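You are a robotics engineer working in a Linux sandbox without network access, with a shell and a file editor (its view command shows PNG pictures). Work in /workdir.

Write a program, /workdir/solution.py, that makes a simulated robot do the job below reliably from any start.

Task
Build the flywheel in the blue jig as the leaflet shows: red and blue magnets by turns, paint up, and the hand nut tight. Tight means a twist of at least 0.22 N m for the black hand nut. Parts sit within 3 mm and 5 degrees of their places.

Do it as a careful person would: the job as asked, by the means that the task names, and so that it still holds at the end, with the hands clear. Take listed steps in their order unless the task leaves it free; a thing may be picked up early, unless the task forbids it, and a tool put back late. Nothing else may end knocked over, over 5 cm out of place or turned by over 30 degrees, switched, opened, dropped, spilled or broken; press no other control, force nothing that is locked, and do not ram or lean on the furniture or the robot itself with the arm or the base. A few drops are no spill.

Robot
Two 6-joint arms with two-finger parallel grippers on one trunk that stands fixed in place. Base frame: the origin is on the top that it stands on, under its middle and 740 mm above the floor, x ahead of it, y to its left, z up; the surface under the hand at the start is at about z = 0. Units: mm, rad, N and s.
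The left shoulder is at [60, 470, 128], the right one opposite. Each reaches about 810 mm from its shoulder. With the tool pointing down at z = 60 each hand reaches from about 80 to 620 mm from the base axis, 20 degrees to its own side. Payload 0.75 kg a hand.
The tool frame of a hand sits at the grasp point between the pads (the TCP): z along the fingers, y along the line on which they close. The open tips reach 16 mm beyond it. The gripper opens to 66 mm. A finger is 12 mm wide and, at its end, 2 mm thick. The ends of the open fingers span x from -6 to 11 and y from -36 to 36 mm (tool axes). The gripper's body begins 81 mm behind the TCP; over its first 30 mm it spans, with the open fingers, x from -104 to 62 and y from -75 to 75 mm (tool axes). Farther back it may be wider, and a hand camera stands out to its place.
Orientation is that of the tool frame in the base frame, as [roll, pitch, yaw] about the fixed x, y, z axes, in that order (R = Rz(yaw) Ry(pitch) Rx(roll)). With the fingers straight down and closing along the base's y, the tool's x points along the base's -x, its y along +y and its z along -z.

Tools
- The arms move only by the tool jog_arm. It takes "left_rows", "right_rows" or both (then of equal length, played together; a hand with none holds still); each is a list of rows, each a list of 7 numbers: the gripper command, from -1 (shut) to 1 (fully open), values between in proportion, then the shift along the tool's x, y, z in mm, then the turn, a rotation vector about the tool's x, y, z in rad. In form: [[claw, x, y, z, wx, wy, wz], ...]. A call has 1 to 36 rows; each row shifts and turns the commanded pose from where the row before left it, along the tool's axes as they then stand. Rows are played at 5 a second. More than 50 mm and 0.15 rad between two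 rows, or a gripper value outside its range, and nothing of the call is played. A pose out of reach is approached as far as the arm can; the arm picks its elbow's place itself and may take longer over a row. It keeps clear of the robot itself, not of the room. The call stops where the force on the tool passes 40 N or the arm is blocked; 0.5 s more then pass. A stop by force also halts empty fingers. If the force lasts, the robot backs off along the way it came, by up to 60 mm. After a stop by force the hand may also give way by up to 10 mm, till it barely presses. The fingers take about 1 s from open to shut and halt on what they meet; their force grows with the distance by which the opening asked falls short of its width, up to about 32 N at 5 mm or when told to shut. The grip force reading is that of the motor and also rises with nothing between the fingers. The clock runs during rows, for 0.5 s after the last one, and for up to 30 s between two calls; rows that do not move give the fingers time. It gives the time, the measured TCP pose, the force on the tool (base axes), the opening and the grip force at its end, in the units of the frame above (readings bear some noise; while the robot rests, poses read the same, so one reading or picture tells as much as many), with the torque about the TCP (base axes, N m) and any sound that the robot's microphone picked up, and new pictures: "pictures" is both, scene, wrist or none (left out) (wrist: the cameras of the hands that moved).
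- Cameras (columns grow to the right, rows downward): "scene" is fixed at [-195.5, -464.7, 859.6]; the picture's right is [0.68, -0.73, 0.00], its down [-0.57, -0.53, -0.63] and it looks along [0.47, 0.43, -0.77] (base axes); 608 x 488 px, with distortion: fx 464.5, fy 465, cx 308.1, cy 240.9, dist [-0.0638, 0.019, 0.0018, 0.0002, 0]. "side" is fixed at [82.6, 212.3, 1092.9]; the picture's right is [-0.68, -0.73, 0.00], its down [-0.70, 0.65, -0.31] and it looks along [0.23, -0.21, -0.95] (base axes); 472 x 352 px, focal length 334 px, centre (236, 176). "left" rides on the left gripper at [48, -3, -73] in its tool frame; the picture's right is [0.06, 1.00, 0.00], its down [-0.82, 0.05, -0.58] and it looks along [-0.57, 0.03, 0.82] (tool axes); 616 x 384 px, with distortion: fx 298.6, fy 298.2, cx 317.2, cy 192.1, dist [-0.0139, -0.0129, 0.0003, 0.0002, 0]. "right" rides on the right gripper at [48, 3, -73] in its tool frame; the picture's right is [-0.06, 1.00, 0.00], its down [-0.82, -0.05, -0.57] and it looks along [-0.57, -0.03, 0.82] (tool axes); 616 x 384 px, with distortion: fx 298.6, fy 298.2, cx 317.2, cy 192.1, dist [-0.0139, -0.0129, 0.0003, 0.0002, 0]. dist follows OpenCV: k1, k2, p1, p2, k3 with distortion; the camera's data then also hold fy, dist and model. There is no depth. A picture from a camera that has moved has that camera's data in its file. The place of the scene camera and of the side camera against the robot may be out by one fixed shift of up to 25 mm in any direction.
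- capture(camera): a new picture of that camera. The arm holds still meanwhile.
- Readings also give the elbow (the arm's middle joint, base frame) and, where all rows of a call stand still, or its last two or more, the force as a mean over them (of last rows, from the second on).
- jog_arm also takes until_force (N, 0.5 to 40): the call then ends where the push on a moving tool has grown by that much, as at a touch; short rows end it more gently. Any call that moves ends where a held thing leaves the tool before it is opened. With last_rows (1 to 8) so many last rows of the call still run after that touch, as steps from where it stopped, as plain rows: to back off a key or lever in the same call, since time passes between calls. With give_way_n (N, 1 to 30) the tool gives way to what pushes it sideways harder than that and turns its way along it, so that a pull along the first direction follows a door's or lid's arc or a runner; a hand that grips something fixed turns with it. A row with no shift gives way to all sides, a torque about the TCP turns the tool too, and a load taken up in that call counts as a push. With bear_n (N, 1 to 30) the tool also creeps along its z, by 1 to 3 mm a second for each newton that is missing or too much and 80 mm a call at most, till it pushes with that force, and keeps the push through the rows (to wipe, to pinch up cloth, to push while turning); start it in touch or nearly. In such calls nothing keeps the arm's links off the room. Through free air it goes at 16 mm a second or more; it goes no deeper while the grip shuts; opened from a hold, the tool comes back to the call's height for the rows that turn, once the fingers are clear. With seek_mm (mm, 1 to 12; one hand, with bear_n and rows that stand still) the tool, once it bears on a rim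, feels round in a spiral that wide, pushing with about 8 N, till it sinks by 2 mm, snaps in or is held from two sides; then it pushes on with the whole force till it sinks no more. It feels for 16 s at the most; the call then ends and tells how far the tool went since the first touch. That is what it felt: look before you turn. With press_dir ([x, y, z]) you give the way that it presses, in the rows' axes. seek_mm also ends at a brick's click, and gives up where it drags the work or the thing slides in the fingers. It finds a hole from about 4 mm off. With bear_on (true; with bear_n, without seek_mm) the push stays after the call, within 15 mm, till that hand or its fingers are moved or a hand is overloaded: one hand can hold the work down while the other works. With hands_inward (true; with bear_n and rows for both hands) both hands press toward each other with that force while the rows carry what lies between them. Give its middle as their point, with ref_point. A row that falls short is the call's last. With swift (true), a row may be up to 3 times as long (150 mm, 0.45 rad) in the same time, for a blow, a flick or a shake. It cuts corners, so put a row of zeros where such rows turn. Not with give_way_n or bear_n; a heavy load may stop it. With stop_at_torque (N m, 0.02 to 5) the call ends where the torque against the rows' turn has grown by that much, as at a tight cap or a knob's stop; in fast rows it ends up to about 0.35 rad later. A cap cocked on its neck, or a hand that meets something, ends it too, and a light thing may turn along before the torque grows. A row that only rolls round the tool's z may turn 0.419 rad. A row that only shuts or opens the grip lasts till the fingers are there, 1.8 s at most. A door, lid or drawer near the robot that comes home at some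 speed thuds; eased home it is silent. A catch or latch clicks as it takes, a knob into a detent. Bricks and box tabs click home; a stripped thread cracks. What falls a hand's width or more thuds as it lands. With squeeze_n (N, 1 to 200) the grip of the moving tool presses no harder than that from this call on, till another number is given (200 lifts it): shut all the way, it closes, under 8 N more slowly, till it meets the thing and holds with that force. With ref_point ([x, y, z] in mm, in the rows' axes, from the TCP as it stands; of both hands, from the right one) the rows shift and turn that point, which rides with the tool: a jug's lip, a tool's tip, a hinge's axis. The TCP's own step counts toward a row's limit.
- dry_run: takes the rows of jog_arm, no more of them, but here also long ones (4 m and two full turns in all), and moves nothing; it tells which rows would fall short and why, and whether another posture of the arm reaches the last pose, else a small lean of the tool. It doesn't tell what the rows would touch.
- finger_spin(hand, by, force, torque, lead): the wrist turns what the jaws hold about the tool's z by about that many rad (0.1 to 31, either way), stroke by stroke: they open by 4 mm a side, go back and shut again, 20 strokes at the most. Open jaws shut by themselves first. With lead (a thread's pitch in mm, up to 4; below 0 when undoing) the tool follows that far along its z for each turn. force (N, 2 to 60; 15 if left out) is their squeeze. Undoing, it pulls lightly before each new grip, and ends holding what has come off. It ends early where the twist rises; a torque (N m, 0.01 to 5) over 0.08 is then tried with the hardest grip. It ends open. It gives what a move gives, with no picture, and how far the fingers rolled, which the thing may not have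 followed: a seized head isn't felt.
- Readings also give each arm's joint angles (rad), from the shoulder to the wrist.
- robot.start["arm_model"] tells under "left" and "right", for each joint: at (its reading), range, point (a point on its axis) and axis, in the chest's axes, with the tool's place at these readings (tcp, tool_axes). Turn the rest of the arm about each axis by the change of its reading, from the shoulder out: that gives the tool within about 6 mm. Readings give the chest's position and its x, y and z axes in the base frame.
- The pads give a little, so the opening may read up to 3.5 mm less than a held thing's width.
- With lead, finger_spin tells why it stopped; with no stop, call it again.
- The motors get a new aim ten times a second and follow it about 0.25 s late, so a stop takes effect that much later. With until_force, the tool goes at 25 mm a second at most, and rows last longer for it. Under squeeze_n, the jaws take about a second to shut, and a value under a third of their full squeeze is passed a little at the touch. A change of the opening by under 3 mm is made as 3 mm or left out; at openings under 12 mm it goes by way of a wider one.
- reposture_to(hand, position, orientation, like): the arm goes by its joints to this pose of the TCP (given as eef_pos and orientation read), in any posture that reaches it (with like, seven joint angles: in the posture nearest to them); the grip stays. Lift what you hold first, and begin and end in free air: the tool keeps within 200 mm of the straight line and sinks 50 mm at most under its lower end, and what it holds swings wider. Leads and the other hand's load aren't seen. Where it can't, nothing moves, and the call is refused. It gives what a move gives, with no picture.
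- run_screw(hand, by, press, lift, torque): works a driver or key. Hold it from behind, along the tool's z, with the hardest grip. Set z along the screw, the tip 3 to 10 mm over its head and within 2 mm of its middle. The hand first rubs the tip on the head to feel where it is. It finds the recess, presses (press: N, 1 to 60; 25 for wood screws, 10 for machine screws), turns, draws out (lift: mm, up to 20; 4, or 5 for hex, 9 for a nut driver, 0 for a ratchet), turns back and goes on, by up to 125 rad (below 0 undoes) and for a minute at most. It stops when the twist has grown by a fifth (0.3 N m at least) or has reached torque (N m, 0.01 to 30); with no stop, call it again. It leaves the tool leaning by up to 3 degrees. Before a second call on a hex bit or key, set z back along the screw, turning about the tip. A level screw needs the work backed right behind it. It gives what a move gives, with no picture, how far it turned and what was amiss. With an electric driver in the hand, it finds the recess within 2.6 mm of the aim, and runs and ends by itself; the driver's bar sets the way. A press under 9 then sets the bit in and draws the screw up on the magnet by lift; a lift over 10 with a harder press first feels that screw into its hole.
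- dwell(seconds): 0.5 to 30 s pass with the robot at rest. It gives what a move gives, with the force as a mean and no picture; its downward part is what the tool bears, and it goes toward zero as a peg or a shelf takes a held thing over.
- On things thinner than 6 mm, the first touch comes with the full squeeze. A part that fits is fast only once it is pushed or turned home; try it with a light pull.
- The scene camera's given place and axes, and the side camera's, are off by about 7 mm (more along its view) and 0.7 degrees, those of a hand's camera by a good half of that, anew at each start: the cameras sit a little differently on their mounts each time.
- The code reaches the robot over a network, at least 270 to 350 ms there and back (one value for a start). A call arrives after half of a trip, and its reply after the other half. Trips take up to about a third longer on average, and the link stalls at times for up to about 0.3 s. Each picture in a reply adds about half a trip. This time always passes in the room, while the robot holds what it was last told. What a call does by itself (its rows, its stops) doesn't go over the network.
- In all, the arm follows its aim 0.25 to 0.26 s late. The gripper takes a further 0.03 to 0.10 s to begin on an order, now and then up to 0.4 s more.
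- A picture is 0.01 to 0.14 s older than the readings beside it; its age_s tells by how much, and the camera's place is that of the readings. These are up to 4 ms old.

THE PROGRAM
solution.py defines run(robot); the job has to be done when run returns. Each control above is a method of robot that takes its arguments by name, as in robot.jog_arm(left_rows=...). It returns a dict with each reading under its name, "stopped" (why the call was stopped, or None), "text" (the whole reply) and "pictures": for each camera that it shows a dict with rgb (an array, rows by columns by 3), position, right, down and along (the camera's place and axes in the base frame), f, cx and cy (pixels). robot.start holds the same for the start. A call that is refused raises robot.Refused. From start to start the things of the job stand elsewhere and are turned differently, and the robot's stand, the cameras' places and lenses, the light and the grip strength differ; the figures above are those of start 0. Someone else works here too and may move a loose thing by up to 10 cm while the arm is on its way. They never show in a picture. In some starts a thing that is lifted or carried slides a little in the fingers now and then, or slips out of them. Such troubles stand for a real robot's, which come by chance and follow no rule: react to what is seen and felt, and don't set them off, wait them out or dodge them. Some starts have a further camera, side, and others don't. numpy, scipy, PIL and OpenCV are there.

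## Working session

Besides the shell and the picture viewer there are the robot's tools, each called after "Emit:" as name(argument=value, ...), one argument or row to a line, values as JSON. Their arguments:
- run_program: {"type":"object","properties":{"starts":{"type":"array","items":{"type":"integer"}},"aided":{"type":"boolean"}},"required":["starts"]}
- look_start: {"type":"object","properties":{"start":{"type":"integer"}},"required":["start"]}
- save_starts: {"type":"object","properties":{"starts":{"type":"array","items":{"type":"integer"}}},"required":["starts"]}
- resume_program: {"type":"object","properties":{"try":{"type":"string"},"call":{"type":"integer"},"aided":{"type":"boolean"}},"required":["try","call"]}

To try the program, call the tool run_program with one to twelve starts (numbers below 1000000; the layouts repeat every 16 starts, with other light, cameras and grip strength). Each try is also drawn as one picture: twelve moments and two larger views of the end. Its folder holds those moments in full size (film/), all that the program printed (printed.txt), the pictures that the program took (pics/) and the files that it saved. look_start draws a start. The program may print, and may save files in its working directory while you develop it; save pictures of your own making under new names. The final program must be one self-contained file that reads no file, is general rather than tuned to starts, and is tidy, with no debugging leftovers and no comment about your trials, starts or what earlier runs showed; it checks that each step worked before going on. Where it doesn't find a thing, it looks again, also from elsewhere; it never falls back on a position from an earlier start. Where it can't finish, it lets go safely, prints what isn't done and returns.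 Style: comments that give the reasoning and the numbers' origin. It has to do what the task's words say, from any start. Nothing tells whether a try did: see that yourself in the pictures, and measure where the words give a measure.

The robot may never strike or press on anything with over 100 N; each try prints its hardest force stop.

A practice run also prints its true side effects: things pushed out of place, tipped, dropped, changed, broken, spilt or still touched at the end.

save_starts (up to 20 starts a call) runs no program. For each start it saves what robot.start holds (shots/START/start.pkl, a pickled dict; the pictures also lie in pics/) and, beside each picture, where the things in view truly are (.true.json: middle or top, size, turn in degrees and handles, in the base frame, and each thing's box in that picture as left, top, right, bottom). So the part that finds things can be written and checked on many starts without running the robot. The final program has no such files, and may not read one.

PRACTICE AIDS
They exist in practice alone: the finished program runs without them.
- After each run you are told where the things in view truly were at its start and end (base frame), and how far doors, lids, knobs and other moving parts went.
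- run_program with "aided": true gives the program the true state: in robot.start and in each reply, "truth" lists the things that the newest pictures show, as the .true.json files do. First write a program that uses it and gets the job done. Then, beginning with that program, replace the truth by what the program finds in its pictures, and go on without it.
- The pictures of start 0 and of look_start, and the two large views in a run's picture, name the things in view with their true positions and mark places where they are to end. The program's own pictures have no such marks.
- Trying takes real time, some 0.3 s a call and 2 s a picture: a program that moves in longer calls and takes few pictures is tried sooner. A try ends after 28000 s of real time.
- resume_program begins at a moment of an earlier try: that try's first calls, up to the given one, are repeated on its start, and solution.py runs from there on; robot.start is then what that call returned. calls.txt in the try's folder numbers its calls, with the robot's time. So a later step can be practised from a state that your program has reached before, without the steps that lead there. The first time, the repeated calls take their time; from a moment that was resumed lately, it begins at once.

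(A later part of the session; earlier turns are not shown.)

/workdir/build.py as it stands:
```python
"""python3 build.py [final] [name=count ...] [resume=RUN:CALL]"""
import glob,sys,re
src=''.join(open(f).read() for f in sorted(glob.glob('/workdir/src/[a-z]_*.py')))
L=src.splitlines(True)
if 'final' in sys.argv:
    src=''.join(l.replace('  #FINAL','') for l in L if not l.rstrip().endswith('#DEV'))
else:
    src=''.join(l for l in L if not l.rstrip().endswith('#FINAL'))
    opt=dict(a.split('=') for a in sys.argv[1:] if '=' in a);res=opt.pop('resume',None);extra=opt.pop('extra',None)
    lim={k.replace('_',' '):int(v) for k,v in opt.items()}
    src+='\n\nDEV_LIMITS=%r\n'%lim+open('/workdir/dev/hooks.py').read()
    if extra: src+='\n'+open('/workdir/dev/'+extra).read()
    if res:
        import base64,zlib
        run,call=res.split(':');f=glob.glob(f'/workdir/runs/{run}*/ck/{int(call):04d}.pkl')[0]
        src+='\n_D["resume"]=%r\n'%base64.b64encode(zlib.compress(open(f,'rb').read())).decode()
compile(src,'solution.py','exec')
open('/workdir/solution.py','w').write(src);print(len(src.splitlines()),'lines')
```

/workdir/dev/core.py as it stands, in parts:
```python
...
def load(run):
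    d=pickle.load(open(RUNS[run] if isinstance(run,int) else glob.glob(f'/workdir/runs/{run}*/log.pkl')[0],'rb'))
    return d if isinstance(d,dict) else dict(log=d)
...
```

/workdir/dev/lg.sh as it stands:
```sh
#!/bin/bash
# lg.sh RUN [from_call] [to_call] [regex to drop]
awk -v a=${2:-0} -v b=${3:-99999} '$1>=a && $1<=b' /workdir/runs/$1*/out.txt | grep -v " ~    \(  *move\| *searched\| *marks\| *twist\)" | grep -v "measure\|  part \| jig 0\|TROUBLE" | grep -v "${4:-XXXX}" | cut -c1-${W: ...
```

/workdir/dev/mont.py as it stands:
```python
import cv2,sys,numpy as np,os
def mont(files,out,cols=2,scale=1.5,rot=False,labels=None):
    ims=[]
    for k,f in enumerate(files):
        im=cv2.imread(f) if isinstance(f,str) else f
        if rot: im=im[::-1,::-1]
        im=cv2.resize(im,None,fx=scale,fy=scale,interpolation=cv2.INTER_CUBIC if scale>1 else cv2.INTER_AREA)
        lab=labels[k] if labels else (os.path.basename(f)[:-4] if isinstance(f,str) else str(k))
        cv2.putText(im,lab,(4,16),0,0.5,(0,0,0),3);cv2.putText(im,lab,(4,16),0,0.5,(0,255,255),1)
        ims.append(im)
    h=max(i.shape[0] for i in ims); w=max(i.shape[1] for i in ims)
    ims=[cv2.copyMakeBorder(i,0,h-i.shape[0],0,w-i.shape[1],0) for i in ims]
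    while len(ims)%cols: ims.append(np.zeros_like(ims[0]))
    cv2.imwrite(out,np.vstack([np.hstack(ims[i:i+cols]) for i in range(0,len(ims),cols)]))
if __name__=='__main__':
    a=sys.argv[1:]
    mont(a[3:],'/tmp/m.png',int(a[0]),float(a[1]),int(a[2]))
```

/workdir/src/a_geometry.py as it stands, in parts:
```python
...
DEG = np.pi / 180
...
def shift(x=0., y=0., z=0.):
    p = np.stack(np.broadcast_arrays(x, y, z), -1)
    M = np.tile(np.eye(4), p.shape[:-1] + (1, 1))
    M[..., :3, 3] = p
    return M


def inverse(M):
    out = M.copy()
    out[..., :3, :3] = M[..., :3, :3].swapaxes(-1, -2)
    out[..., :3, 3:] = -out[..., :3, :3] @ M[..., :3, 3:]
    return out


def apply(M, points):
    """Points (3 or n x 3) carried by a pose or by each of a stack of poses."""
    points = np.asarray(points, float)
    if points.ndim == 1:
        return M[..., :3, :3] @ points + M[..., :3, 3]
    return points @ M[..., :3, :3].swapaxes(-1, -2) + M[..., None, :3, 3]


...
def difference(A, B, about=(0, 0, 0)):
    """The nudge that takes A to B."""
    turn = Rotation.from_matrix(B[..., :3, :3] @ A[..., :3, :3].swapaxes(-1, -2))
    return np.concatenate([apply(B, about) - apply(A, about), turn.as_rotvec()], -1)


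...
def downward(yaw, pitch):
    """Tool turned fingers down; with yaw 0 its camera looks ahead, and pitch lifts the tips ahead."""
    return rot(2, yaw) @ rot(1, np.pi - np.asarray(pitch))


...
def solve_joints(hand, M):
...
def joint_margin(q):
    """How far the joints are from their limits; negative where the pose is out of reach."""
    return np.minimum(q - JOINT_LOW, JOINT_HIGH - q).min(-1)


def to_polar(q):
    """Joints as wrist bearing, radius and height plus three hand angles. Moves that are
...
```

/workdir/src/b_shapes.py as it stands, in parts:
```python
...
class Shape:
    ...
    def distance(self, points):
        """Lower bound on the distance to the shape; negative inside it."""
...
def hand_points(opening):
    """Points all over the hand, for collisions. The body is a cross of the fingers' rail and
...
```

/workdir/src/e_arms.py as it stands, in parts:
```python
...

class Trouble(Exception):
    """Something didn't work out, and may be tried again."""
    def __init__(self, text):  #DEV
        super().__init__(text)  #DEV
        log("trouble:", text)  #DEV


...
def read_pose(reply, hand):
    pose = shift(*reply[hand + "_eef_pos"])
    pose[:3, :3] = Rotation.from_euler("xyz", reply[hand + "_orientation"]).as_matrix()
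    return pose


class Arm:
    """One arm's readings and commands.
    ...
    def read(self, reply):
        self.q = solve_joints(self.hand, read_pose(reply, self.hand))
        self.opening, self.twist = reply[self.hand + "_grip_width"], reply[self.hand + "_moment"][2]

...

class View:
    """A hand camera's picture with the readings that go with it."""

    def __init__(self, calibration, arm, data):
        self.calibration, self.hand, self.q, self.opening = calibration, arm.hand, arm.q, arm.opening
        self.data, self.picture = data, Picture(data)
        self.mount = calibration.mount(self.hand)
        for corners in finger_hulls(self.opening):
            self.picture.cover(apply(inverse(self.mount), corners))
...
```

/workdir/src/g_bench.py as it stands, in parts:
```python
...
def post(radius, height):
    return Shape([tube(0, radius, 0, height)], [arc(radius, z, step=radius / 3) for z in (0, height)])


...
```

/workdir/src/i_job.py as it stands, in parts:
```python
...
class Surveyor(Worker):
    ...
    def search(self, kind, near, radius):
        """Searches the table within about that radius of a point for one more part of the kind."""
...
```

View /tmp/m.png

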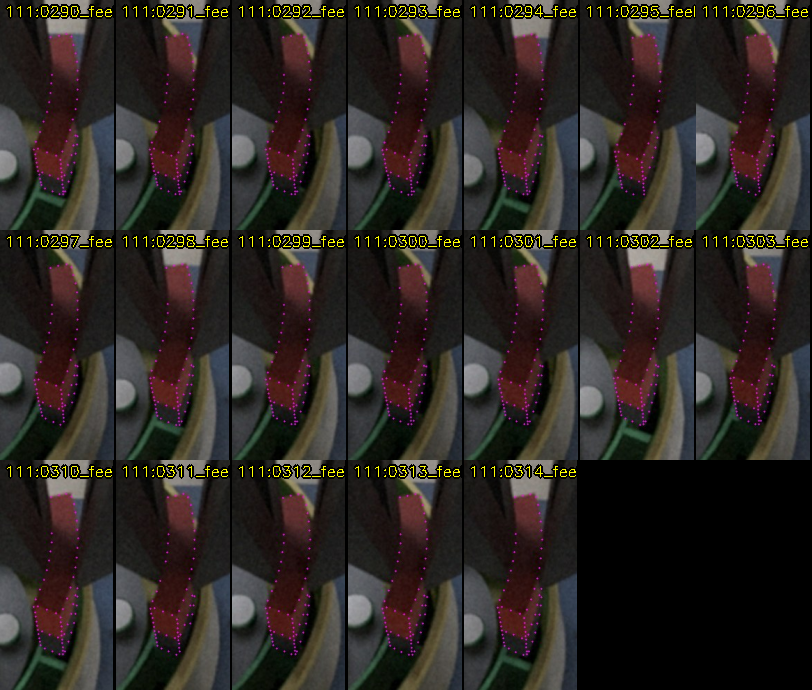

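```bash
cd /workdir; grep "truth" runs/018_start111/out.txt | grep "cage\|cup\|hub" | awk '$1>=200' | cut -c1-110 | head -20; W=130 dev/lg.sh 018_start111 240 284 "fit \|feel\|at \[" | head -70;  W=130 dev/lg.sh 018_start111 347 385 "fit \|feel\|at \[" | head -60
```

```text
214 727 ~       truth magnet cage [271.0, 60.0, 47.0] yaw 45.0 tilt 0
230 777 ~       truth magnet cage [269.0, 60.0, 47.0] yaw 48.0 tilt 0
269 900 ~       truth magnet cage [270.0, 59.0, 47.0] yaw 48.0 tilt 0
462 1469 ~       truth magnet cage [271.0, 59.0, 47.0] yaw 45.0 tilt 0
240 815    marks [0.2  0.27 0.11 0.05]
240 815    plan cost 1.6 lean 1 opening 16.2 goal 0
243 822 ~       truth red magnet [210.0, -43.0, 12.0] yaw 136.0 tilt 1
243 822    grip 4.9 of 6.2
244 824 ~       truth red magnet [210.0, -41.0, 39.0] yaw 136.0 tilt 1
244 824    deliver ('cost 1.6', 'spot (117.8 -40.5 0.0 t0.0 h-160.0)')
245 830 ~       truth red magnet [119.0, -42.0, 30.0] yaw -161.0 tilt 1
246 832 ~       truth red magnet [119.0, -41.0, 15.0] yaw -161.0 tilt 0
246 832    put down [0.4 -0.6 1.0|-0.2 -0.1 -0.1]
247 833 ~       truth red magnet [119.0, -41.0, 12.0] yaw -159.0 tilt 0
248 835 PART red magnet 2.00 (118.2 -41.1 0.0 t0.0 h-160.0) ('left', 1.5)
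250 844    marks [0.41 0.28 0.28 0.35]
250 844    plan cost 1.6 lean 0 opening 16.2 goal 0
253 853    grip 4.9 of 6.2
254 855 ~       truth red magnet [119.0, -39.0, 39.0] yaw -159.0 tilt 0
254 855    deliver ('cost 1.6', 'spot (117.8 -40.5 0.0 t0.0 h-160.0)')
255 858 ~       truth red magnet [118.0, -41.0, 29.0] yaw -161.0 tilt 0
256 860 ~       truth red magnet [118.0, -40.0, 14.0] yaw -161.0 tilt 0
256 860    put down [0.3 0.9 -0.1|-0.1 -0.1 0.0]
257 861 ~       truth red magnet [118.0, -39.0, 12.0] yaw -160.0 tilt 0
258 863 PART red magnet 2.00 (118.1 -39.6 0.0 t0.0 h-160.0) ('left', 1.5)
260 872    marks [0.41 0.23 0.23 0.35]
260 872    plan cost 1.6 lean 0 opening 16.2 goal 0
263 881    grip 4.9 of 6.2
264 883 ~       truth red magnet [118.0, -39.0, 40.0] yaw -160.0 tilt 0
264 883    deliver ('cost 2.1', '(0.0 48.4 35.5 t0.0 h90.0)')
265 890 ~       truth red magnet [271.0, 108.0, 90.0] yaw 89.0 tilt 1
265 890    guide 0.41 0.57 [0.1 -0.3 -0.1|0.0 0.0 -0.1]
265 890    over [0.2 0.6 42.8|-0.6 -0.8 -0.2]
266 893 ~       truth red magnet [270.0, 106.0, 81.0] yaw 88.0 tilt 0
266 893    guide 0.40 0.53 [0.2 -0.3 0.0|0.0 0.0 0.1]
266 893    over [-1.4 -0.4 33.6|-0.3 0.6 -0.3]
267 895 ~       truth red magnet [271.0, 107.0, 73.0] yaw 89.0 tilt 0
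267 895    depth 25.6 [0.4 -0.0 25.6|-0.1 -0.1 0.2]
268 898 ~       truth red magnet [272.0, 106.0, 72.0] yaw 90.0 tilt 1
268 898    sink to 14.0
268 898    depth 24.9 [-1.0 -1.5 24.6|-0.7 0.6 0.5]
269 900 ~       truth magnet cage [270.0, 59.0, 47.0] yaw 48.0 tilt 0
269 900 ~       truth red magnet [272.0, 105.0, 72.0] yaw 90.0 tilt 1
269 900 ~       truth red magnet [223.0, 58.0, 48.0] yaw -176.0 tilt 0
269 900 ~       truth red magnet [317.0, 62.0, 48.0] yaw 3.0 tilt 0
269 900    sink to 14.0
269 900    depth 24.8 [-1.8 -1.9 24.4|-1.0 0.8 0.2]
270 902 ~       truth red magnet [271.0, 107.0, 83.0] yaw 89.0 tilt 1
270 902    guide 0.55 0.53 [-0.1 -0.2 0.8|-0.0 0.0 -2.0]
270 902    over [-0.5 0.7 35.6|0.1 0.3 1.0]
271 905 ~       truth red magnet [272.0, 107.0, 72.0] yaw 88.0 tilt 1
271 905    depth 24.9 [1.0 -0.5 24.9|-0.1 -0.1 0.1]
272 907 ~       truth red magnet [272.0, 106.0, 72.0] yaw 91.0 tilt 2
272 907    sink to 14.0
272 907    depth 24.9 [-0.8 -2.3 24.7|-0.6 1.1 0.7]
273 910 ~       truth red magnet [272.0, 105.0, 72.0] yaw 90.0 tilt 2
273 910    sink to 14.0
273 910    depth 24.9 [-1.2 -2.6 24.6|-0.8 1.1 0.7]
274 912 ~       truth red magnet [271.0, 106.0, 81.0] yaw 88.0 tilt 1
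274 912    guide 0.56 0.53 [-0.2 -0.3 0.7|-0.0 0.0 -1.9]
274 912    over [0.3 -0.4 34.2|-0.2 -1.1 0.3]
275 915 ~       truth red magnet [272.0, 107.0, 72.0] yaw 88.0 tilt 0
275 915    depth 24.9 [0.5 -0.2 24.8|0.4 0.1 -0.1]
276 917    sink to 14.0
276 917    depth 24.7 [-1.3 -2.4 24.5|-0.1 0.8 0.3]
277 920 ~       truth red magnet [317.0, 61.0, 48.0] yaw 3.0 tilt 0
277 920    sink to 14.0
277 920    depth 24.7 [-1.7 -2.6 24.5|-0.3 1.2 0.1]
278 923 ~       truth red magnet [270.0, 107.0, 82.0] yaw 88.0 tilt 1
278 923    guide 0.56 0.54 [-0.2 -0.3 0.6|-0.0 0.0 -1.7]
278 923    over [-1.0 0.1 34.9|0.3 0.1 -0.3]
279 925    depth 24.9 [0.4 -0.1 24.7|0.6 -0.2 -0.3]
280 927 ~       truth red magnet [273.0, 105.0, 72.0] yaw 90.0 tilt 1
280 927    sink to 14.0
347 1104 ~       truth red magnet [270.0, 107.0, 83.0] yaw 90.0 tilt 6
347 1104    guide 0.56 0.51 [-0.4 -0.6 0.1|-0.0 -0.0 -0.5]
347 1104    over [8.1 0.9 38.4|2.3 -27.5 -0.2]
347 1104 trouble: the red magnet won't go in
348 1106 ~       truth red magnet [270.0, 107.0, 82.0] yaw 90.0 tilt 6
349 1107 ~       truth red magnet [269.0, 108.0, 113.0] yaw 89.0 tilt 6
350 1108 ~       truth red magnet [269.0, 108.0, 114.0] yaw 89.0 tilt 6
350 1108    deliver ('cost 4.1', 'spot (119.1 -38.9 0.0 t0.0 h80.0)')
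351 1113 ~       truth red magnet [113.0, -39.0, 26.0] yaw 80.0 tilt 23
352 1115 ~       truth red magnet [115.0, -41.0, 17.0] yaw 80.0 tilt 24
352 1115    put down [0.7 -2.2 6.2|-0.4 0.5 0.2]
353 1116 ~       truth red magnet [110.0, -41.0, 12.0] yaw 78.0 tilt 0
354 1118 PART red magnet 2.00 (119.8 -41.1 0.0 t0.0 h80.0) ('left', 1.5)
356 1130    marks [0.22 0.32 0.26 0.31]
356 1130    plan cost 1.9 lean 10 opening 16.2 goal 0
359 1140 ~       truth red magnet [109.0, -42.0, 12.0] yaw 77.0 tilt 1
359 1140    grip 5.2 of 6.2
360 1142 ~       truth red magnet [109.0, -41.0, 41.0] yaw 77.0 tilt 1
360 1142    deliver ('cost 1.1', '(0.0 48.4 35.5 t0.0 h90.0)')
361 1149 ~       truth red magnet [270.0, 106.0, 89.0] yaw 89.0 tilt 0
361 1149    guide 0.56 0.53 [-0.4 -0.6 0.2|-0.0 0.0 -0.2]
361 1149    over [-0.7 -0.2 41.9|0.1 0.9 -0.2]
362 1151 ~       truth red magnet [271.0, 108.0, 81.0] yaw 90.0 tilt 1
362 1151    guide 0.61 0.47 [-0.4 -0.6 0.1|-0.0 0.0 1.4]
362 1151    over [2.3 1.0 33.1|-0.4 -0.1 -1.5]
363 1153 ~       truth red magnet [269.0, 105.0, 72.0] yaw 92.0 tilt 1
363 1153    depth 24.9 [-1.3 -0.0 24.8|0.1 0.5 0.1]
364 1156 ~       truth red magnet [270.0, 106.0, 61.0] yaw 90.0 tilt 1
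364 1156 ~       truth red magnet [223.0, 59.0, 48.0] yaw -177.0 tilt 0
364 1156 ~       truth red magnet [317.0, 60.0, 48.0] yaw 2.0 tilt 0
364 1156    sink to 12.0
364 1156    depth 15.5 [-0.3 1.8 14.1|4.8 0.7 0.4]
365 1157 ~       truth red magnet [270.0, 107.0, 48.0] yaw 90.0 tilt 0
367 1162    check seated 0.33 = 0.52 0.63, 1.00 [-1.8 -0.6 -0.1|-0.0 -0.0 2.2] proud 0.48 = 0.62 0.77 [-2.2 -0.7 2.7|-0.2 0.0 -0.0
367 1162 PART blue magnet 0.74 (258.9 -157.3 5.0 t0.0 h0.0) ('right', 1.4)
369 1172    plan cost 1.4 lean 0 opening 16.2 goal 3
372 1178    grip 4.9 of 6.2
373 1180 ~       truth blue magnet [259.0, -158.0, 45.0] yaw 0.0 tilt 1
373 1180    deliver ('cost 1.6', '(34.2 -34.2 35.5 t0.0 h-45.0)')
374 1185 ~       truth blue magnet [306.0, 26.0, 89.0] yaw -44.0 tilt 0
374 1185    guide 0.75 0.47 [-0.2 -0.5 0.3|-0.0 -0.0 2.2]
374 1185    over [0.6 -1.4 41.8|0.1 0.6 -1.1]
375 1187 ~       truth blue magnet [306.0, 28.0, 83.0] yaw -43.0 tilt 1
375 1187    guide 0.71 0.44 [-0.2 -0.4 0.3|-0.0 -0.0 2.3]
375 1187    over [0.8 0.4 36.6|-0.3 -0.4 -0.1]
376 1190 ~       truth blue magnet [304.0, 27.0, 71.0] yaw -43.0 tilt 0
376 1190    depth 24.7 [-0.0 -0.8 24.6|0.1 -0.3 -0.1]
377 1192 ~       truth blue magnet [304.0, 26.0, 59.0] yaw -46.0 tilt 0
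377 1192 ~       truth red magnet [270.0, 12.0, 48.0] yaw -91.0 tilt 0
377 1192    sink to 12.5
377 1192    depth 12.9 [0.1 0.1 12.8|0.2 -0.0 -0.1]
378 1193 ~       truth blue magnet [304.0, 27.0, 48.0] yaw -44.0 tilt 0
380 1198    check seated 0.55 = 0.77 0.72, 1.00 [1.0 1.0 -0.0|0.0 -0.1 1.1] proud 0.36 = 0.55 0.66 [-0.5 -0.1 5.7|2.5 1.6 0.8]
380 1198 PART blue magnet 0.68 (301.9 -155.1 5.0 t0.0 h0.0) ('right', 1.5)
381 1203    plan cost 1.6 lean 0 opening 16.2 goal 2
384 1208    grip 4.9 of 6.2
385 1210 ~       truth blue magnet [301.0, -160.0, 45.0] yaw 0.0 tilt 0
385 1210    deliver ('cost 1.8', '(-34.2 -34.2 35.5 t0.0 h-135.0)')
```

```bash
cd /workdir; cp -r src src_018; cat > /tmp/x_dry.py <<'E'
import pickle
def run(robot):
    hand='right';arm=Arm(hand,robot.start);here=read_pose(robot.start,hand);out=[]
    def rows(poses):
        P=np.array([here,*poses]);return np.c_[np.ones(len(poses)),difference(np.eye(4),inverse(P[:-1])@P[1:])].tolist()
    for r in (90,115,140,165,190,215):
        for z in (15,70):
            for yaw in range(-135,181,45):
                for pitch in (-30,0,30):
                    T=shift(60+r,-470,z)@downward(yaw*DEG,pitch*DEG)
                    q=solve_joints(hand,T)
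                    if joint_margin(q)<0: continue
                    mid=shift(380,-470,150)@downward(yaw*DEG/2,0);mid2=shift(380,-470,150)@downward(yaw*DEG*.99,pitch*DEG)
                    try: rep=robot.dry_run(right_rows=rows([mid,mid2,shift(z=60)@T,T]));t=rep['text']
                    except robot.Refused as e: t='REF '+str(e)
                    out.append((r,z,yaw,pitch,t))
    pickle.dump(out,open('dry.pkl','wb'));print(len(out));print(out[0],out[len(out)//2],out[-1])
E
cat src/a_geometry.py src/e_arms.py | grep -v "#DEV" | sed 's/^class View/FULL_OPENING=66.\nclass View/' | sed 's/^class Trouble/FULL_OPENING=66.\nclass Trouble/' > solution.py; cat /tmp/x_dry.py >> solution.py; python3 -c "exec(open('solution.py').read())"
```

```text
(no output)
```

Emit:
run_program(
  starts=[0],
  aided=true,
)

```text
start 0: the program ran to its end; ended at 75 s after 248 calls; force stops 0; side effects: none; picture: runs/019_start0/film.png
truly, at the start (base frame, mm): flywheel cup middle [128.0, 111.0, 17.0], turned -151.0 degrees; flywheel hub middle [367.0, 200.0, 12.0], turned -51.0 degrees; steel rivet middle [104.0, -267.0, 11.0], turned 154.0 degrees; steel rivet middle [246.0, -328.0, 11.0], turned 41.0 degrees; steel rivet middle [503.0, -369.0, 11.0], turned -135.0 degrees; steel rivet middle [498.0, -237.0, 11.0], turned 97.0 degrees; steel rivet middle [386.0, -385.0, 11.0], turned -64.0 degrees; steel rivet middle [217.0, -385.0, 11.0], turned 83.0 degrees; magnet cage middle [338.0, 350.0, 13.0], turned -63.0 degrees; red magnet middle [122.0, -22.0, 12.0], turned 180.0 degrees; blue magnet middle [181.0, -236.0, 12.0], turned -100.0 degrees; red magnet middle [309.0, -152.0, 17.0], turned 0.0 degrees; blue magnet middle [302.0, -251.0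, 12.0], turned -17.0 degrees; red magnet middle [224.0, -99.0, 12.0], turned 100.0 degrees; blue magnet middle [351.0, -208.0, 17.0], turned 0.0 degrees; red magnet middle [393.0, -152.0, 17.0], turned 0.0 degrees
truly, at the end (base frame, mm): flywheel cup middle [128.0, 111.0, 17.0], turned -151.0 degrees; flywheel hub middle [367.0, 200.0, 12.0], turned -51.0 degrees; steel rivet middle [104.0, -267.0, 11.0], turned 154.0 degrees; steel rivet middle [246.0, -328.0, 11.0], turned 41.0 degrees; steel rivet middle [503.0, -369.0, 11.0], turned -135.0 degrees; steel rivet middle [498.0, -237.0, 11.0], turned 97.0 degrees; steel rivet middle [386.0, -385.0, 11.0], turned -64.0 degrees; steel rivet middle [217.0, -385.0, 11.0], turned 83.0 degrees; magnet cage middle [338.0, 350.0, 13.0], turned -63.0 degrees; red magnet middle [122.0, -22.0, 12.0], turned 180.0 degrees; blue magnet middle [181.0, -236.0, 12.0], turned -100.0 degrees; red magnet middle [309.0, -152.0, 17.0], turned 0.0 degrees; blue magnet middle [302.0, -251.0, 12.0], turned -17.0 degrees; red magnet middle [224.0, -99.0, 12.0], turned 100.0 degrees; blue magnet middle [351.0, -208.0, 17.0], turned 0.0 degrees; red magnet middle [393.0, -152.0, 17.0], turned 0.0 degrees
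248
(90, 15, -135, -30, "right hand would fall short: row 3, 4 (row 3: the arm would meet the robot's body; short by 48.0 mm and 0.0 rad; no clear posture reaches the last pose from here)") (165, 15, -135, 0, "right hand would fall short: row 4 (row 4: the arm would meet the robot's body; short by 27.0 mm and 0.0 rad; no clear posture reaches the last pose from here; it does with the tool turned by [0.192, 0.192, 0.0] rad about the base axes)") (215, 70, 135, 30, 'every row is in reach')
```

```bash
cd /workdir/dev; export OMP_NUM_THREADS=1; python3 - <<'E'
from core import *
import pickle,re
D=pickle.load(open('../runs/019_start0/dry.pkl','rb'))
pts=hand_points(66)
rows=[]
for r,z,yaw,p,t in D:
    T=shift(60+r,-470,z)@downward(yaw*DEG,p*DEG);q=solve_joints('right',T);pol=to_polar(q)
    m=re.search(r'row (\d): ([^;]*); short by (\S+)',t)
    w=apply(T,pts)-(60,-470,0)
    c=post(72,130).distance(w).min()
    rows.append((pol[1],r,z,yaw,p,q[2],q[1],c,(m[1],m[2][-16:],m[3]) if m else 'ok'))
for x in sorted(rows,key=lambda x:x[0]):
    if x[-1]!='ok' or x[0]<150: print('wr %.0f r %d z %d yaw %d p %d q3 %.2f q2 %.2f c %.0f'%x[:-1],x[-1])
E
```

```text
wr 15 r 115 z 70 yaw 0 p 30 q3 2.95 q2 -1.40 c -37 ('4', "the robot's body", '33.0')
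wr 40 r 140 z 70 yaw 0 p 30 q3 2.93 q2 -1.18 c -21 ('4', "the robot's body", '7.0')
wr 40 r 140 z 15 yaw 0 p 30 q3 3.10 q2 -0.98 c -43 ('3', "the robot's body", '5.0')
wr 65 r 165 z 70 yaw 0 p 30 q3 2.90 q2 -0.99 c -1 ok
wr 65 r 165 z 15 yaw 0 p 30 q3 3.04 q2 -0.73 c -18 ('4', "the robot's body", '35.0')
wr 73 r 90 z 70 yaw 135 p -30 q3 2.88 q2 -0.93 c -49 ('3', "the robot's body", '23.0')
wr 73 r 90 z 15 yaw 135 p -30 q3 3.02 q2 -0.67 c -57 ('3', "the robot's body", '56.0')
wr 73 r 90 z 70 yaw -135 p -30 q3 2.88 q2 -0.93 c -49 ('3', "the robot's body", '26.0')
wr 73 r 90 z 70 yaw -45 p 30 q3 2.88 q2 -0.93 c -43 ('3', "the robot's body", '20.0')
wr 73 r 90 z 70 yaw 45 p 30 q3 2.88 q2 -0.93 c -43 ('3', "the robot's body", '22.0')
wr 73 r 90 z 15 yaw -135 p -30 q3 3.02 q2 -0.67 c -57 ('3', "the robot's body", '48.0')
wr 73 r 90 z 15 yaw -45 p 30 q3 3.02 q2 -0.67 c -57 ('3', "the robot's body", '56.0')
wr 73 r 90 z 15 yaw 45 p 30 q3 3.02 q2 -0.67 c -57 ('3', "the robot's body", '52.0')
wr 83 r 115 z 15 yaw 135 p -30 q3 3.00 q2 -0.59 c -51 ('3', "the robot's body", '34.0')
wr 83 r 115 z 70 yaw -45 p 30 q3 2.86 q2 -0.86 c -32 ('4', "the robot's body", '57.0')
wr 83 r 115 z 70 yaw 45 p 30 q3 2.86 q2 -0.86 c -32 ('4', "the robot's body", '54.0')
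wr 83 r 115 z 70 yaw 135 p -30 q3 2.86 q2 -0.86 c -43 ('4', "the robot's body", '60.0')
wr 83 r 115 z 15 yaw -45 p 30 q3 3.00 q2 -0.59 c -51 ('3', "the robot's body", '34.0')
wr 83 r 115 z 15 yaw 45 p 30 q3 3.00 q2 -0.59 c -51 ('3', "the robot's body", '30.0')
wr 83 r 115 z 70 yaw -135 p -30 q3 2.86 q2 -0.86 c -43 ('4', "the robot's body", '59.0')
wr 83 r 115 z 15 yaw -135 p -30 q3 3.00 q2 -0.59 c -51 ('3', "the robot's body", '30.0')
wr 90 r 90 z 70 yaw -45 p 0 q3 2.78 q2 -0.89 c -25 ('4', "the robot's body", '52.0')
wr 90 r 90 z 70 yaw 0 p 0 q3 2.78 q2 -0.89 c 2 ('4', "the robot's body", '34.0')
wr 90 r 90 z 70 yaw 45 p 0 q3 2.78 q2 -0.89 c -25 ('4', "the robot's body", '58.0')
wr 90 r 190 z 15 yaw 0 p 30 q3 2.98 q2 -0.55 c 1 ('4', "the robot's body", '34.0')
wr 90 r 190 z 70 yaw 0 p 30 q3 2.85 q2 -0.82 c 9 ok
wr 90 r 90 z 70 yaw -135 p 0 q3 2.78 q2 -0.89 c -24 ('4', "the robot's body", '48.0')
wr 90 r 90 z 70 yaw -90 p 0 q3 2.78 q2 -0.89 c -33 ('4', "the robot's body", '58.0')
wr 90 r 90 z 70 yaw 90 p 0 q3 2.78 q2 -0.89 c -33 ('4', "the robot's body", '57.0')
wr 90 r 90 z 70 yaw 135 p 0 q3 2.78 q2 -0.89 c -24 ('4', "the robot's body", '42.0')
wr 90 r 90 z 15 yaw -135 p 0 q3 2.92 q2 -0.71 c -47 ('3', "the robot's body", '50.0')
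wr 90 r 90 z 15 yaw -90 p 0 q3 2.92 q2 -0.71 c -56 ('3', "the robot's body", '54.0')
wr 90 r 90 z 15 yaw 90 p 0 q3 2.92 q2 -0.71 c -56 ('3', "the robot's body", '56.0')
wr 90 r 90 z 15 yaw 135 p 0 q3 2.92 q2 -0.71 c -47 ('3', "the robot's body", '53.0')
wr 90 r 90 z 15 yaw -45 p 0 q3 2.92 q2 -0.71 c -35 ('3', "the robot's body", '56.0')
wr 90 r 90 z 15 yaw 0 p 0 q3 2.92 q2 -0.71 c -39 ('3', "the robot's body", '33.0')
wr 90 r 90 z 15 yaw 45 p 0 q3 2.92 q2 -0.71 c -35 ('3', "the robot's body", '53.0')
wr 99 r 140 z 15 yaw -135 p -30 q3 2.95 q2 -0.50 c -29 ('3', "the robot's body", '12.0')
wr 99 r 140 z 15 yaw -45 p 30 q3 2.95 q2 -0.50 c -27 ('3', "the robot's body", '15.0')
wr 99 r 140 z 15 yaw 45 p 30 q3 2.95 q2 -0.50 c -27 ('3', "the robot's body", '12.0')
wr 99 r 140 z 15 yaw 135 p -30 q3 2.95 q2 -0.50 c -29 ('3', "the robot's body", '15.0')
wr 99 r 140 z 70 yaw -135 p -30 q3 2.83 q2 -0.77 c -29 ('4', "the robot's body", '16.0')
wr 99 r 140 z 70 yaw -45 p 30 q3 2.83 q2 -0.77 c -20 ('4', "the robot's body", '25.0')
wr 99 r 140 z 70 yaw 45 p 30 q3 2.83 q2 -0.77 c -20 ('4', "the robot's body", '19.0')
wr 99 r 140 z 70 yaw 135 p -30 q3 2.83 q2 -0.77 c -29 ('4', "the robot's body", '27.0')
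wr 115 r 115 z 15 yaw -45 p 0 q3 2.86 q2 -0.56 c -18 ('3', "the robot's body", '33.0')
wr 115 r 115 z 15 yaw 0 p 0 q3 2.86 q2 -0.56 c -19 ('3', "the robot's body", '8.0')
wr 115 r 115 z 15 yaw 45 p 0 q3 2.86 q2 -0.56 c -18 ('3', "the robot's body", '30.0')
wr 115 r 115 z 70 yaw -90 p 0 q3 2.73 q2 -0.75 c -24 ('4', "the robot's body", '32.0')
wr 115 r 115 z 70 yaw -45 p 0 q3 2.73 q2 -0.75 c -18 ('4', "the robot's body", '32.0')
wr 115 r 115 z 70 yaw 0 p 0 q3 2.73 q2 -0.75 c 2 ('4', "the robot's body", '34.0')
wr 115 r 115 z 70 yaw 45 p 0 q3 2.73 q2 -0.75 c -18 ('4', "the robot's body", '32.0')
wr 115 r 115 z 70 yaw 90 p 0 q3 2.73 q2 -0.75 c -24 ('4', "the robot's body", '32.0')
wr 115 r 215 z 70 yaw 0 p 30 q3 2.79 q2 -0.68 c 32 ok
wr 115 r 115 z 70 yaw -135 p 0 q3 2.73 q2 -0.75 c -24 ('4', "the robot's body", '31.0')
wr 115 r 115 z 70 yaw 135 p 0 q3 2.73 q2 -0.75 c -24 ('4', "the robot's body", '32.0')
wr 115 r 115 z 15 yaw -135 p 0 q3 2.86 q2 -0.56 c -30 ('3', "the robot's body", '28.0')
wr 115 r 115 z 15 yaw -90 p 0 q3 2.86 q2 -0.56 c -32 ('3', "the robot's body", '32.0')
wr 115 r 115 z 15 yaw 90 p 0 q3 2.86 q2 -0.56 c -32 ('3', "the robot's body", '34.0')
wr 115 r 115 z 15 yaw 135 p 0 q3 2.86 q2 -0.56 c -30 ('3', "the robot's body", '32.0')
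wr 118 r 165 z 15 yaw -135 p -30 q3 2.90 q2 -0.41 c -15 ('4', "the robot's body", '54.0')
wr 118 r 165 z 15 yaw -45 p 30 q3 2.90 q2 -0.41 c -15 ('4', "the robot's body", '54.0')
wr 118 r 165 z 15 yaw 45 p 30 q3 2.90 q2 -0.41 c -15 ('4', "the robot's body", '51.0')
wr 118 r 165 z 15 yaw 135 p -30 q3 2.90 q2 -0.41 c -15 ('4', "the robot's body", '58.0')
wr 118 r 165 z 70 yaw -45 p 30 q3 2.79 q2 -0.66 c -2 ok
wr 118 r 165 z 70 yaw 45 p 30 q3 2.79 q2 -0.66 c -2 ok
wr 118 r 165 z 70 yaw 135 p -30 q3 2.79 q2 -0.66 c -5 ok
wr 118 r 165 z 70 yaw -135 p -30 q3 2.79 q2 -0.66 c -5 ok
wr 135 r 90 z 15 yaw -90 p -30 q3 2.85 q2 -0.33 c -56 ('3', "the robot's body", '54.0')
wr 135 r 90 z 15 yaw -90 p 30 q3 2.85 q2 -0.33 c -55 ('3', "the robot's body", '54.0')
wr 135 r 90 z 15 yaw 90 p -30 q3 2.85 q2 -0.33 c -56 ('3', "the robot's body", '56.0')
wr 135 r 90 z 15 yaw 90 p 30 q3 2.85 q2 -0.33 c -55 ('3', "the robot's body", '57.0')
wr 135 r 90 z 70 yaw 90 p -30 q3 2.74 q2 -0.58 c -35 ('3', "the robot's body", '13.0')
wr 135 r 90 z 70 yaw -90 p -30 q3 2.74 q2 -0.58 c -35 ('4', "the robot's body", '59.0')
wr 135 r 90 z 70 yaw -90 p 30 q3 2.74 q2 -0.58 c -34 ('3', "the robot's body", '12.0')
wr 135 r 90 z 70 yaw 90 p 30 q3 2.74 q2 -0.58 c -34 ('4', "the robot's body", '59.0')
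wr 139 r 190 z 70 yaw -45 p 30 q3 2.73 q2 -0.56 c 22 ok
wr 139 r 190 z 70 yaw 45 p 30 q3 2.73 q2 -0.56 c 22 ok
wr 139 r 190 z 15 yaw -135 p -30 q3 2.83 q2 -0.32 c 10 ('4', "the robot's body", '39.0')
wr 139 r 190 z 15 yaw 135 p -30 q3 2.83 q2 -0.32 c 10 ('4', "the robot's body", '32.0')
wr 139 r 190 z 70 yaw -135 p -30 q3 2.73 q2 -0.56 c 20 ok
wr 139 r 190 z 70 yaw 135 p -30 q3 2.73 q2 -0.56 c 20 ok
wr 139 r 190 z 15 yaw -45 p 30 q3 2.83 q2 -0.32 c 10 ('4', "the robot's body", '15.0')
wr 139 r 190 z 15 yaw 45 p 30 q3 2.83 q2 -0.32 c 10 ('4', "the robot's body", '13.0')
wr 140 r 140 z 15 yaw -135 p 0 q3 2.79 q2 -0.44 c -8 ('3', "the robot's body", '6.0')
wr 140 r 140 z 15 yaw -90 p 0 q3 2.79 q2 -0.44 c -7 ('3', "the robot's body", '10.0')
wr 140 r 140 z 15 yaw 90 p 0 q3 2.79 q2 -0.44 c -7 ('3', "the robot's body", '10.0')
wr 140 r 140 z 15 yaw 135 p 0 q3 2.79 q2 -0.44 c -8 ('3', "the robot's body", '9.0')
wr 140 r 140 z 70 yaw -90 p 0 q3 2.67 q2 -0.63 c -7 ('4', "the robot's body", '25.0')
wr 140 r 140 z 70 yaw -45 p 0 q3 2.67 q2 -0.63 c 3 ('4', "the robot's body", '32.0')
wr 140 r 140 z 70 yaw 0 p 0 q3 2.67 q2 -0.63 c 5 ok
wr 140 r 140 z 70 yaw 45 p 0 q3 2.67 q2 -0.63 c 3 ('4', "the robot's body", '23.0')
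wr 140 r 140 z 70 yaw 90 p 0 q3 2.67 q2 -0.63 c -7 ('4', "the robot's body", '30.0')
wr 140 r 140 z 70 yaw -135 p 0 q3 2.67 q2 -0.63 c -8 ('4', "the robot's body", '15.0')
wr 140 r 140 z 70 yaw 135 p 0 q3 2.67 q2 -0.63 c -8 ('4', "the robot's body", '22.0')
wr 140 r 140 z 15 yaw -45 p 0 q3 2.79 q2 -0.44 c 3 ('3', "the robot's body", '11.0')
wr 140 r 140 z 15 yaw 0 p 0 q3 2.79 q2 -0.44 c 5 ok
wr 140 r 140 z 15 yaw 45 p 0 q3 2.79 q2 -0.44 c 3 ('3', "the robot's body", '8.0')
wr 152 r 115 z 15 yaw 90 p -30 q3 2.79 q2 -0.26 c -32 ('3', "the robot's body", '32.0')
wr 152 r 115 z 70 yaw -90 p -30 q3 2.70 q2 -0.49 c -26 ('4', "the robot's body", '32.0')
wr 152 r 115 z 70 yaw -90 p 30 q3 2.70 q2 -0.49 c -26 ('4', "the robot's body", '35.0')
wr 152 r 115 z 70 yaw 90 p 30 q3 2.70 q2 -0.49 c -26 ('4', "the robot's body", '35.0')
wr 152 r 115 z 15 yaw -90 p -30 q3 2.79 q2 -0.26 c -32 ('3', "the robot's body", '35.0')
wr 152 r 115 z 15 yaw -90 p 30 q3 2.79 q2 -0.26 c -32 ('3', "the robot's body", '33.0')
wr 152 r 115 z 15 yaw 90 p 30 q3 2.79 q2 -0.26 c -32 ('3', "the robot's body", '36.0')
wr 152 r 115 z 70 yaw 90 p -30 q3 2.70 q2 -0.49 c -26 ('4', "the robot's body", '32.0')
wr 165 r 165 z 15 yaw -45 p 0 q3 2.71 q2 -0.34 c 26 ('4', "the robot's body", '32.0')
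wr 165 r 165 z 15 yaw 45 p 0 q3 2.71 q2 -0.34 c 26 ('4', "the robot's body", '25.0')
wr 165 r 165 z 15 yaw -90 p 0 q3 2.71 q2 -0.34 c 18 ('4', "the robot's body", '29.0')
wr 165 r 165 z 15 yaw 90 p 0 q3 2.71 q2 -0.34 c 18 ('4', "the robot's body", '30.0')
wr 165 r 165 z 15 yaw -135 p 0 q3 2.71 q2 -0.34 c 15 ('4', "the robot's body", '27.0')
wr 165 r 165 z 15 yaw 135 p 0 q3 2.71 q2 -0.34 c 15 ('4', "the robot's body", '34.0')
wr 172 r 140 z 15 yaw -90 p -30 q3 2.73 q2 -0.20 c -7 ('3', "the robot's body", '14.0')
wr 172 r 140 z 15 yaw -90 p 30 q3 2.73 q2 -0.20 c -7 ('3', "the robot's body", '11.0')
wr 172 r 140 z 15 yaw 90 p -30 q3 2.73 q2 -0.20 c -7 ('3', "the robot's body", '9.0')
wr 172 r 140 z 15 yaw 90 p 30 q3 2.73 q2 -0.20 c -7 ('3', "the robot's body", '15.0')
wr 172 r 140 z 70 yaw 90 p -30 q3 2.64 q2 -0.41 c -7 ('4', "the robot's body", '29.0')
wr 172 r 140 z 70 yaw -90 p -30 q3 2.64 q2 -0.41 c -7 ('4', "the robot's body", '24.0')
wr 172 r 140 z 70 yaw -90 p 30 q3 2.64 q2 -0.41 c -7 ('4', "the robot's body", '29.0')
wr 172 r 140 z 70 yaw 90 p 30 q3 2.64 q2 -0.41 c -7 ('4', "the robot's body", '28.0')
wr 176 r 90 z 15 yaw -45 p -30 q3 2.72 q2 -0.19 c -16 ('3', "the robot's body", '57.0')
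wr 176 r 90 z 15 yaw 45 p -30 q3 2.72 q2 -0.19 c -16 ('3', "the robot's body", '54.0')
wr 176 r 90 z 70 yaw -135 p 30 q3 2.63 q2 -0.40 c -10 ('4', "the robot's body", '46.0')
wr 176 r 90 z 70 yaw -45 p -30 q3 2.63 q2 -0.40 c -15 ('4', "the robot's body", '52.0')
wr 176 r 90 z 70 yaw 45 p -30 q3 2.63 q2 -0.40 c -15 ('4', "the robot's body", '48.0')
wr 176 r 90 z 70 yaw 135 p 30 q3 2.63 q2 -0.40 c -10 ('4', "the robot's body", '52.0')
wr 176 r 90 z 15 yaw -135 p 30 q3 2.72 q2 -0.19 c -25 ('3', "the robot's body", '54.0')
wr 176 r 90 z 15 yaw 135 p 30 q3 2.72 q2 -0.19 c -25 ('3', "the robot's body", '56.0')
wr 190 r 90 z 70 yaw 0 p -30 q3 2.59 q2 -0.34 c 10 ('4', "the robot's body", '32.0')
wr 190 r 90 z 15 yaw 0 p -30 q3 2.67 q2 -0.14 c -4 ('3', "the robot's body", '39.0')
wr 193 r 165 z 15 yaw -90 p -30 q3 2.66 q2 -0.13 c 18 ('4', "the robot's body", '43.0')
wr 193 r 165 z 15 yaw -90 p 30 q3 2.66 q2 -0.13 c 18 ('4', "the robot's body", '21.0')
wr 193 r 165 z 15 yaw 90 p -30 q3 2.66 q2 -0.13 c 18 ('4', "the robot's body", '21.0')
wr 193 r 165 z 15 yaw 90 p 30 q3 2.66 q2 -0.13 c 18 ('4', "the robot's body", '43.0')
wr 199 r 115 z 70 yaw 45 p -30 q3 2.56 q2 -0.31 c 4 ('4', "the robot's body", '30.0')
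wr 199 r 115 z 15 yaw 45 p -30 q3 2.64 q2 -0.11 c 4 ('3', "the robot's body", '29.0')
wr 199 r 115 z 70 yaw -45 p -30 q3 2.56 q2 -0.31 c 4 ('4', "the robot's body", '32.0')
wr 199 r 115 z 15 yaw -45 p -30 q3 2.64 q2 -0.11 c 4 ('3', "the robot's body", '31.0')
wr 199 r 115 z 70 yaw -135 p 30 q3 2.56 q2 -0.31 c -7 ('4', "the robot's body", '32.0')
wr 199 r 115 z 70 yaw 135 p 30 q3 2.56 q2 -0.31 c -7 ('4', "the robot's body", '35.0')
wr 199 r 115 z 15 yaw -135 p 30 q3 2.64 q2 -0.11 c -7 ('3', "the robot's body", '28.0')
wr 199 r 115 z 15 yaw 135 p 30 q3 2.64 q2 -0.11 c -7 ('3', "the robot's body", '30.0')
wr 215 r 115 z 70 yaw 0 p -30 q3 2.51 q2 -0.25 c 27 ('4', "the robot's body", '29.0')
wr 215 r 115 z 15 yaw 0 p -30 q3 2.58 q2 -0.07 c 20 ('3', "the robot's body", '12.0')
wr 222 r 140 z 70 yaw -45 p -30 q3 2.49 q2 -0.23 c 24 ('4', "the robot's body", '27.0')
wr 222 r 140 z 15 yaw -45 p -30 q3 2.56 q2 -0.05 c 24 ('3', "the robot's body", '7.0')
wr 222 r 140 z 15 yaw 45 p -30 q3 2.56 q2 -0.05 c 24 ('3', "the robot's body", '4.0')
wr 222 r 140 z 70 yaw 45 p -30 q3 2.49 q2 -0.23 c 24 ('4', "the robot's body", '22.0')
wr 222 r 140 z 15 yaw -135 p 30 q3 2.56 q2 -0.05 c 13 ('3', "the robot's body", '3.0')
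wr 222 r 140 z 15 yaw 135 p 30 q3 2.56 q2 -0.05 c 13 ('3', "the robot's body", '6.0')
wr 222 r 140 z 70 yaw -135 p 30 q3 2.49 q2 -0.23 c 14 ('4', "the robot's body", '24.0')
wr 222 r 140 z 70 yaw 135 p 30 q3 2.49 q2 -0.23 c 14 ('4', "the robot's body", '29.0')
```

```bash
cd /workdir/dev; export OMP_NUM_THREADS=1; python3 - <<'E'
from core import *
import pickle,re
D=pickle.load(open('../runs/019_start0/dry.pkl','rb'))
pts=hand_points(66)
X=[]
for r,z,yaw,p,t in D:
    T=shift(r,0,z)@downward(yaw*DEG,p*DEG)
    m=re.search(r'row (\d): ([^;]*); short by (\S+)',t)
    X.append((T,bool(m),r,z,yaw,p,(z+60-float(m[3])*0 if m and m[1]=='3' else z+float(m[3])) if m else 0))
bad=np.array([x[1] for x in X]);print(bad.sum(),len(bad))
print('ok at small r:',[x[2:6] for x in X if not x[1] and x[2]<=165])
print('bad at large r:',[x[2:] for x in X if x[1] and x[2]>=190])
for name,P in (('all',pts),('nohous',pts[(pts[:,0]>-45)&(pts[:,0]<45)]),('axis',np.c_[np.zeros((9,2)),np.linspace(14,-226,9)])):
  for H in (60,90,110,130,150,170):
    best=None
    c=np.array([ (lambda w:np.maximum(np.hypot(w[:,0],w[:,1]),0)[w[:,2]<H].min(initial=999))(apply(x[0],P)) for x in X])
    R=c[bad].max();print(name,H,'R %.0f'%R,'ok refused',(c[~bad]<=R).sum(),'of',(~bad).sum())
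E
```

```text
139 248
ok at small r: [(140, 15, 0, -30), (140, 15, 0, 0), (140, 70, 0, -30), (140, 70, 0, 0), (165, 15, -135, 30), (165, 15, -45, -30), (165, 15, 0, -30), (165, 15, 0, 0), (165, 15, 45, -30), (165, 15, 135, 30), (165, 70, -135, -30), (165, 70, -135, 0), (165, 70, -135, 30), (165, 70, -90, -30), (165, 70, -90, 0), (165, 70, -90, 30), (165, 70, -45, -30), (165, 70, -45, 0), (165, 70, -45, 30), (165, 70, 0, -30), (165, 70, 0, 0), (165, 70, 0, 30), (165, 70, 45, -30), (165, 70, 45, 0), (165, 70, 45, 30), (165, 70, 90, -30), (165, 70, 90, 0), (165, 70, 90, 30), (165, 70, 135, -30), (165, 70, 135, 0), (165, 70, 135, 30)]
bad at large r: [(190, 15, -135, -30, 54.0), (190, 15, -45, 30, 30.0), (190, 15, 0, 30, 49.0), (190, 15, 45, 30, 28.0), (190, 15, 135, -30, 47.0)]
all 60 R 138 ok refused 38 of 109
all 90 R 109 ok refused 14 of 109
all 110 R 109 ok refused 30 of 109
all 130 R 105 ok refused 22 of 109
all 150 R 105 ok refused 25 of 109
all 170 R 98 ok refused 22 of 109
nohous 60 R 138 ok refused 38 of 109
nohous 90 R 129 ok refused 43 of 109
nohous 110 R 112 ok refused 30 of 109
nohous 130 R 112 ok refused 32 of 109
nohous 150 R 112 ok refused 33 of 109
nohous 170 R 110 ok refused 33 of 109
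axis 60 R 174 ok refused 31 of 109
axis 90 R 165 ok refused 31 of 109
axis 110 R 165 ok refused 31 of 109
axis 130 R 165 ok refused 31 of 109
axis 150 R 165 ok refused 32 of 109
axis 170 R 165 ok refused 37 of 109
```

```bash
cd /workdir/dev; export OMP_NUM_THREADS=1; ls ../shots | tr '\n' ' '; python3 - <<'E'
import json,glob,numpy as np
for s in range(16):
    seen={}
    for f in glob.glob(f'/workdir/shots/{s}/**/*.true.json',recursive=True):
        j=json.load(open(f));j=j if isinstance(j,list) else j.get('things',j)
        for t in j:
            c=t.get('centre') or t.get('middle')
            if c: seen[(t['name'],*c)]=t
    for k,t in seen.items():
        d=min(np.hypot(k[1]-60,abs(k[2])-470),np.hypot(k[1],k[2])+30)
        if d<200: print(s,k,'d %.0f'%d,t.get('yaw'),t.get('tilt'))
E
grep -n "PART blue\|plan cost\|trouble" ../runs/018_start98/out.txt | tail -22 | cut -c1-140
```

```text
0 1 10 11 12 13 14 15 2 3 4 5 6 7 8 9 0 ('flywheel cup', 128.0, 111.0, 17.0) d 199 -151.0 0
0 ('steel rivet', 217.0, -385.0, 11.0) d 179 83.0 0
0 ('red magnet', 122.0, -22.0, 12.0) d 154 180.0 0
1 ('steel rivet', 133.0, -578.0, 11.0) d 130 55.0 0
1 ('red magnet', 68.0, -140.0, 12.0) d 186 -67.0 0
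1 ('blue magnet', 169.0, -359.0, 4.0) d 156 -39.0 90
2 ('steel rivet', 177.0, -362.0, 11.0) d 159 71.0 0
2 ('steel rivet', 149.0, -628.0, 11.0) d 181 -55.0 0
2 ('blue magnet', 200.0, -474.0, 12.0) d 140 -135.0 0
2 ('blue magnet', 233.0, -378.0, 16.0) d 196 -88.0 18
3 ('steel rivet', 85.0, -278.0, 11.0) d 194 173.0 0
3 ('steel rivet', 121.0, -355.0, 11.0) d 130 -66.0 0
3 ('red magnet', 142.0, -85.0, 12.0) d 195 125.0 0
4 ('magnet cage', 232.0, 428.0, 13.0) d 177 -38.0 0
5 ('steel rivet', 24.0, -96.0, 11.0) d 129 -9.0 0
5 ('red magnet', 137.0, -54.0, 12.0) d 177 -152.0 0
6 ('steel rivet', 105.0, -336.0, 11.0) d 141 -8.0 0
7 ('flywheel hub', 116.0, 64.0, 12.0) d 162 13.0 0
7 ('steel rivet', 43.0, -126.0, 11.0) d 163 -43.0 0
7 ('red magnet', 130.0, -69.0, 12.0) d 177 106.0 0
8 ('steel rivet', 146.0, -318.0, 11.0) d 175 -114.0 0
9 ('steel rivet', 189.0, -365.0, 11.0) d 166 173.0 0
9 ('blue magnet', 100.0, -294.0, 12.0) d 180 -125.0 0
10 ('steel rivet', 194.0, -351.0, 11.0) d 179 169.0 0
10 ('magnet cage', 213.0, 346.0, 13.0) d 197 -28.0 0
12 ('steel rivet', 205.0, -335.0, 11.0) d 198 5.0 0
12 ('steel rivet', 159.0, -361.0, 11.0) d 147 124.0 0
13 ('steel rivet', 118.0, -281.0, 11.0) d 198 -43.0 0
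14 ('steel rivet', 231.0, -416.0, 11.0) d 179 55.0 0
14 ('blue magnet', 186.0, -367.0, 12.0) d 163 153.0 0
15 ('flywheel cup', 67.0, 144.0, 17.0) d 189 -24.0 0
15 ('steel rivet', 205.0, -358.0, 11.0) d 183 140.0 0
1211:359 1205 trouble: the fingers met something
1214:360 1206 PART blue magnet 1.50 (193.2 -473.7 0.8 t0.8 h-135.8) ('right', 20.0)
1217:361 1214    plan cost 20.1 lean 10 opening 16.2 goal 0
1222:363 1219 trouble: the fingers met something
1225:364 1221 PART blue magnet 1.61 (192.7 -474.5 0.7 t2.1 h-135.7) ('right', 21.7)
1228:366 1230    plan cost 21.9 lean 20 opening 16.2 goal 0
1233:368 1235 trouble: the fingers met something
1236:369 1236 PART blue magnet 1.51 (193.1 -473.6 0.8 t0.7 h-135.7) ('right', 22.0)
1239:371 1246    plan cost 22.1 lean 10 opening 16.2 goal 0
1244:373 1251 trouble: the fingers met something
1247:374 1252 PART blue magnet 1.47 (192.1 -473.6 1.5 t0.8 h-135.7) ('right', 23.6)
1250:376 1261    plan cost 23.9 lean 20 opening 16.2 goal 0
1255:378 1267 trouble: the fingers met something
1258:379 1268 PART blue magnet 1.50 (193.4 -473.6 0.7 t0.7 h-135.6) ('right', 24.1)
1273:382 1283    plan cost 24.1 lean 10 opening 16.2 goal 0
1278:384 1291 trouble: the fingers met something
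1281:385 1292 PART blue magnet 1.56 (192.4 -473.7 0.9 t1.1 h-135.9) ('right', 25.5)
1284:386 1300    plan cost 25.9 lean 20 opening 16.2 goal 0
1289:388 1305 trouble: the fingers met something
1292:389 1306 PART blue magnet 1.52 (193.2 -473.8 0.9 t0.6 h-135.8) ('right', 26.0)
1307:391 1321    plan cost 26.1 lean 10 opening 16.2 goal 0
1312:393 1328 trouble: the fingers met something
```

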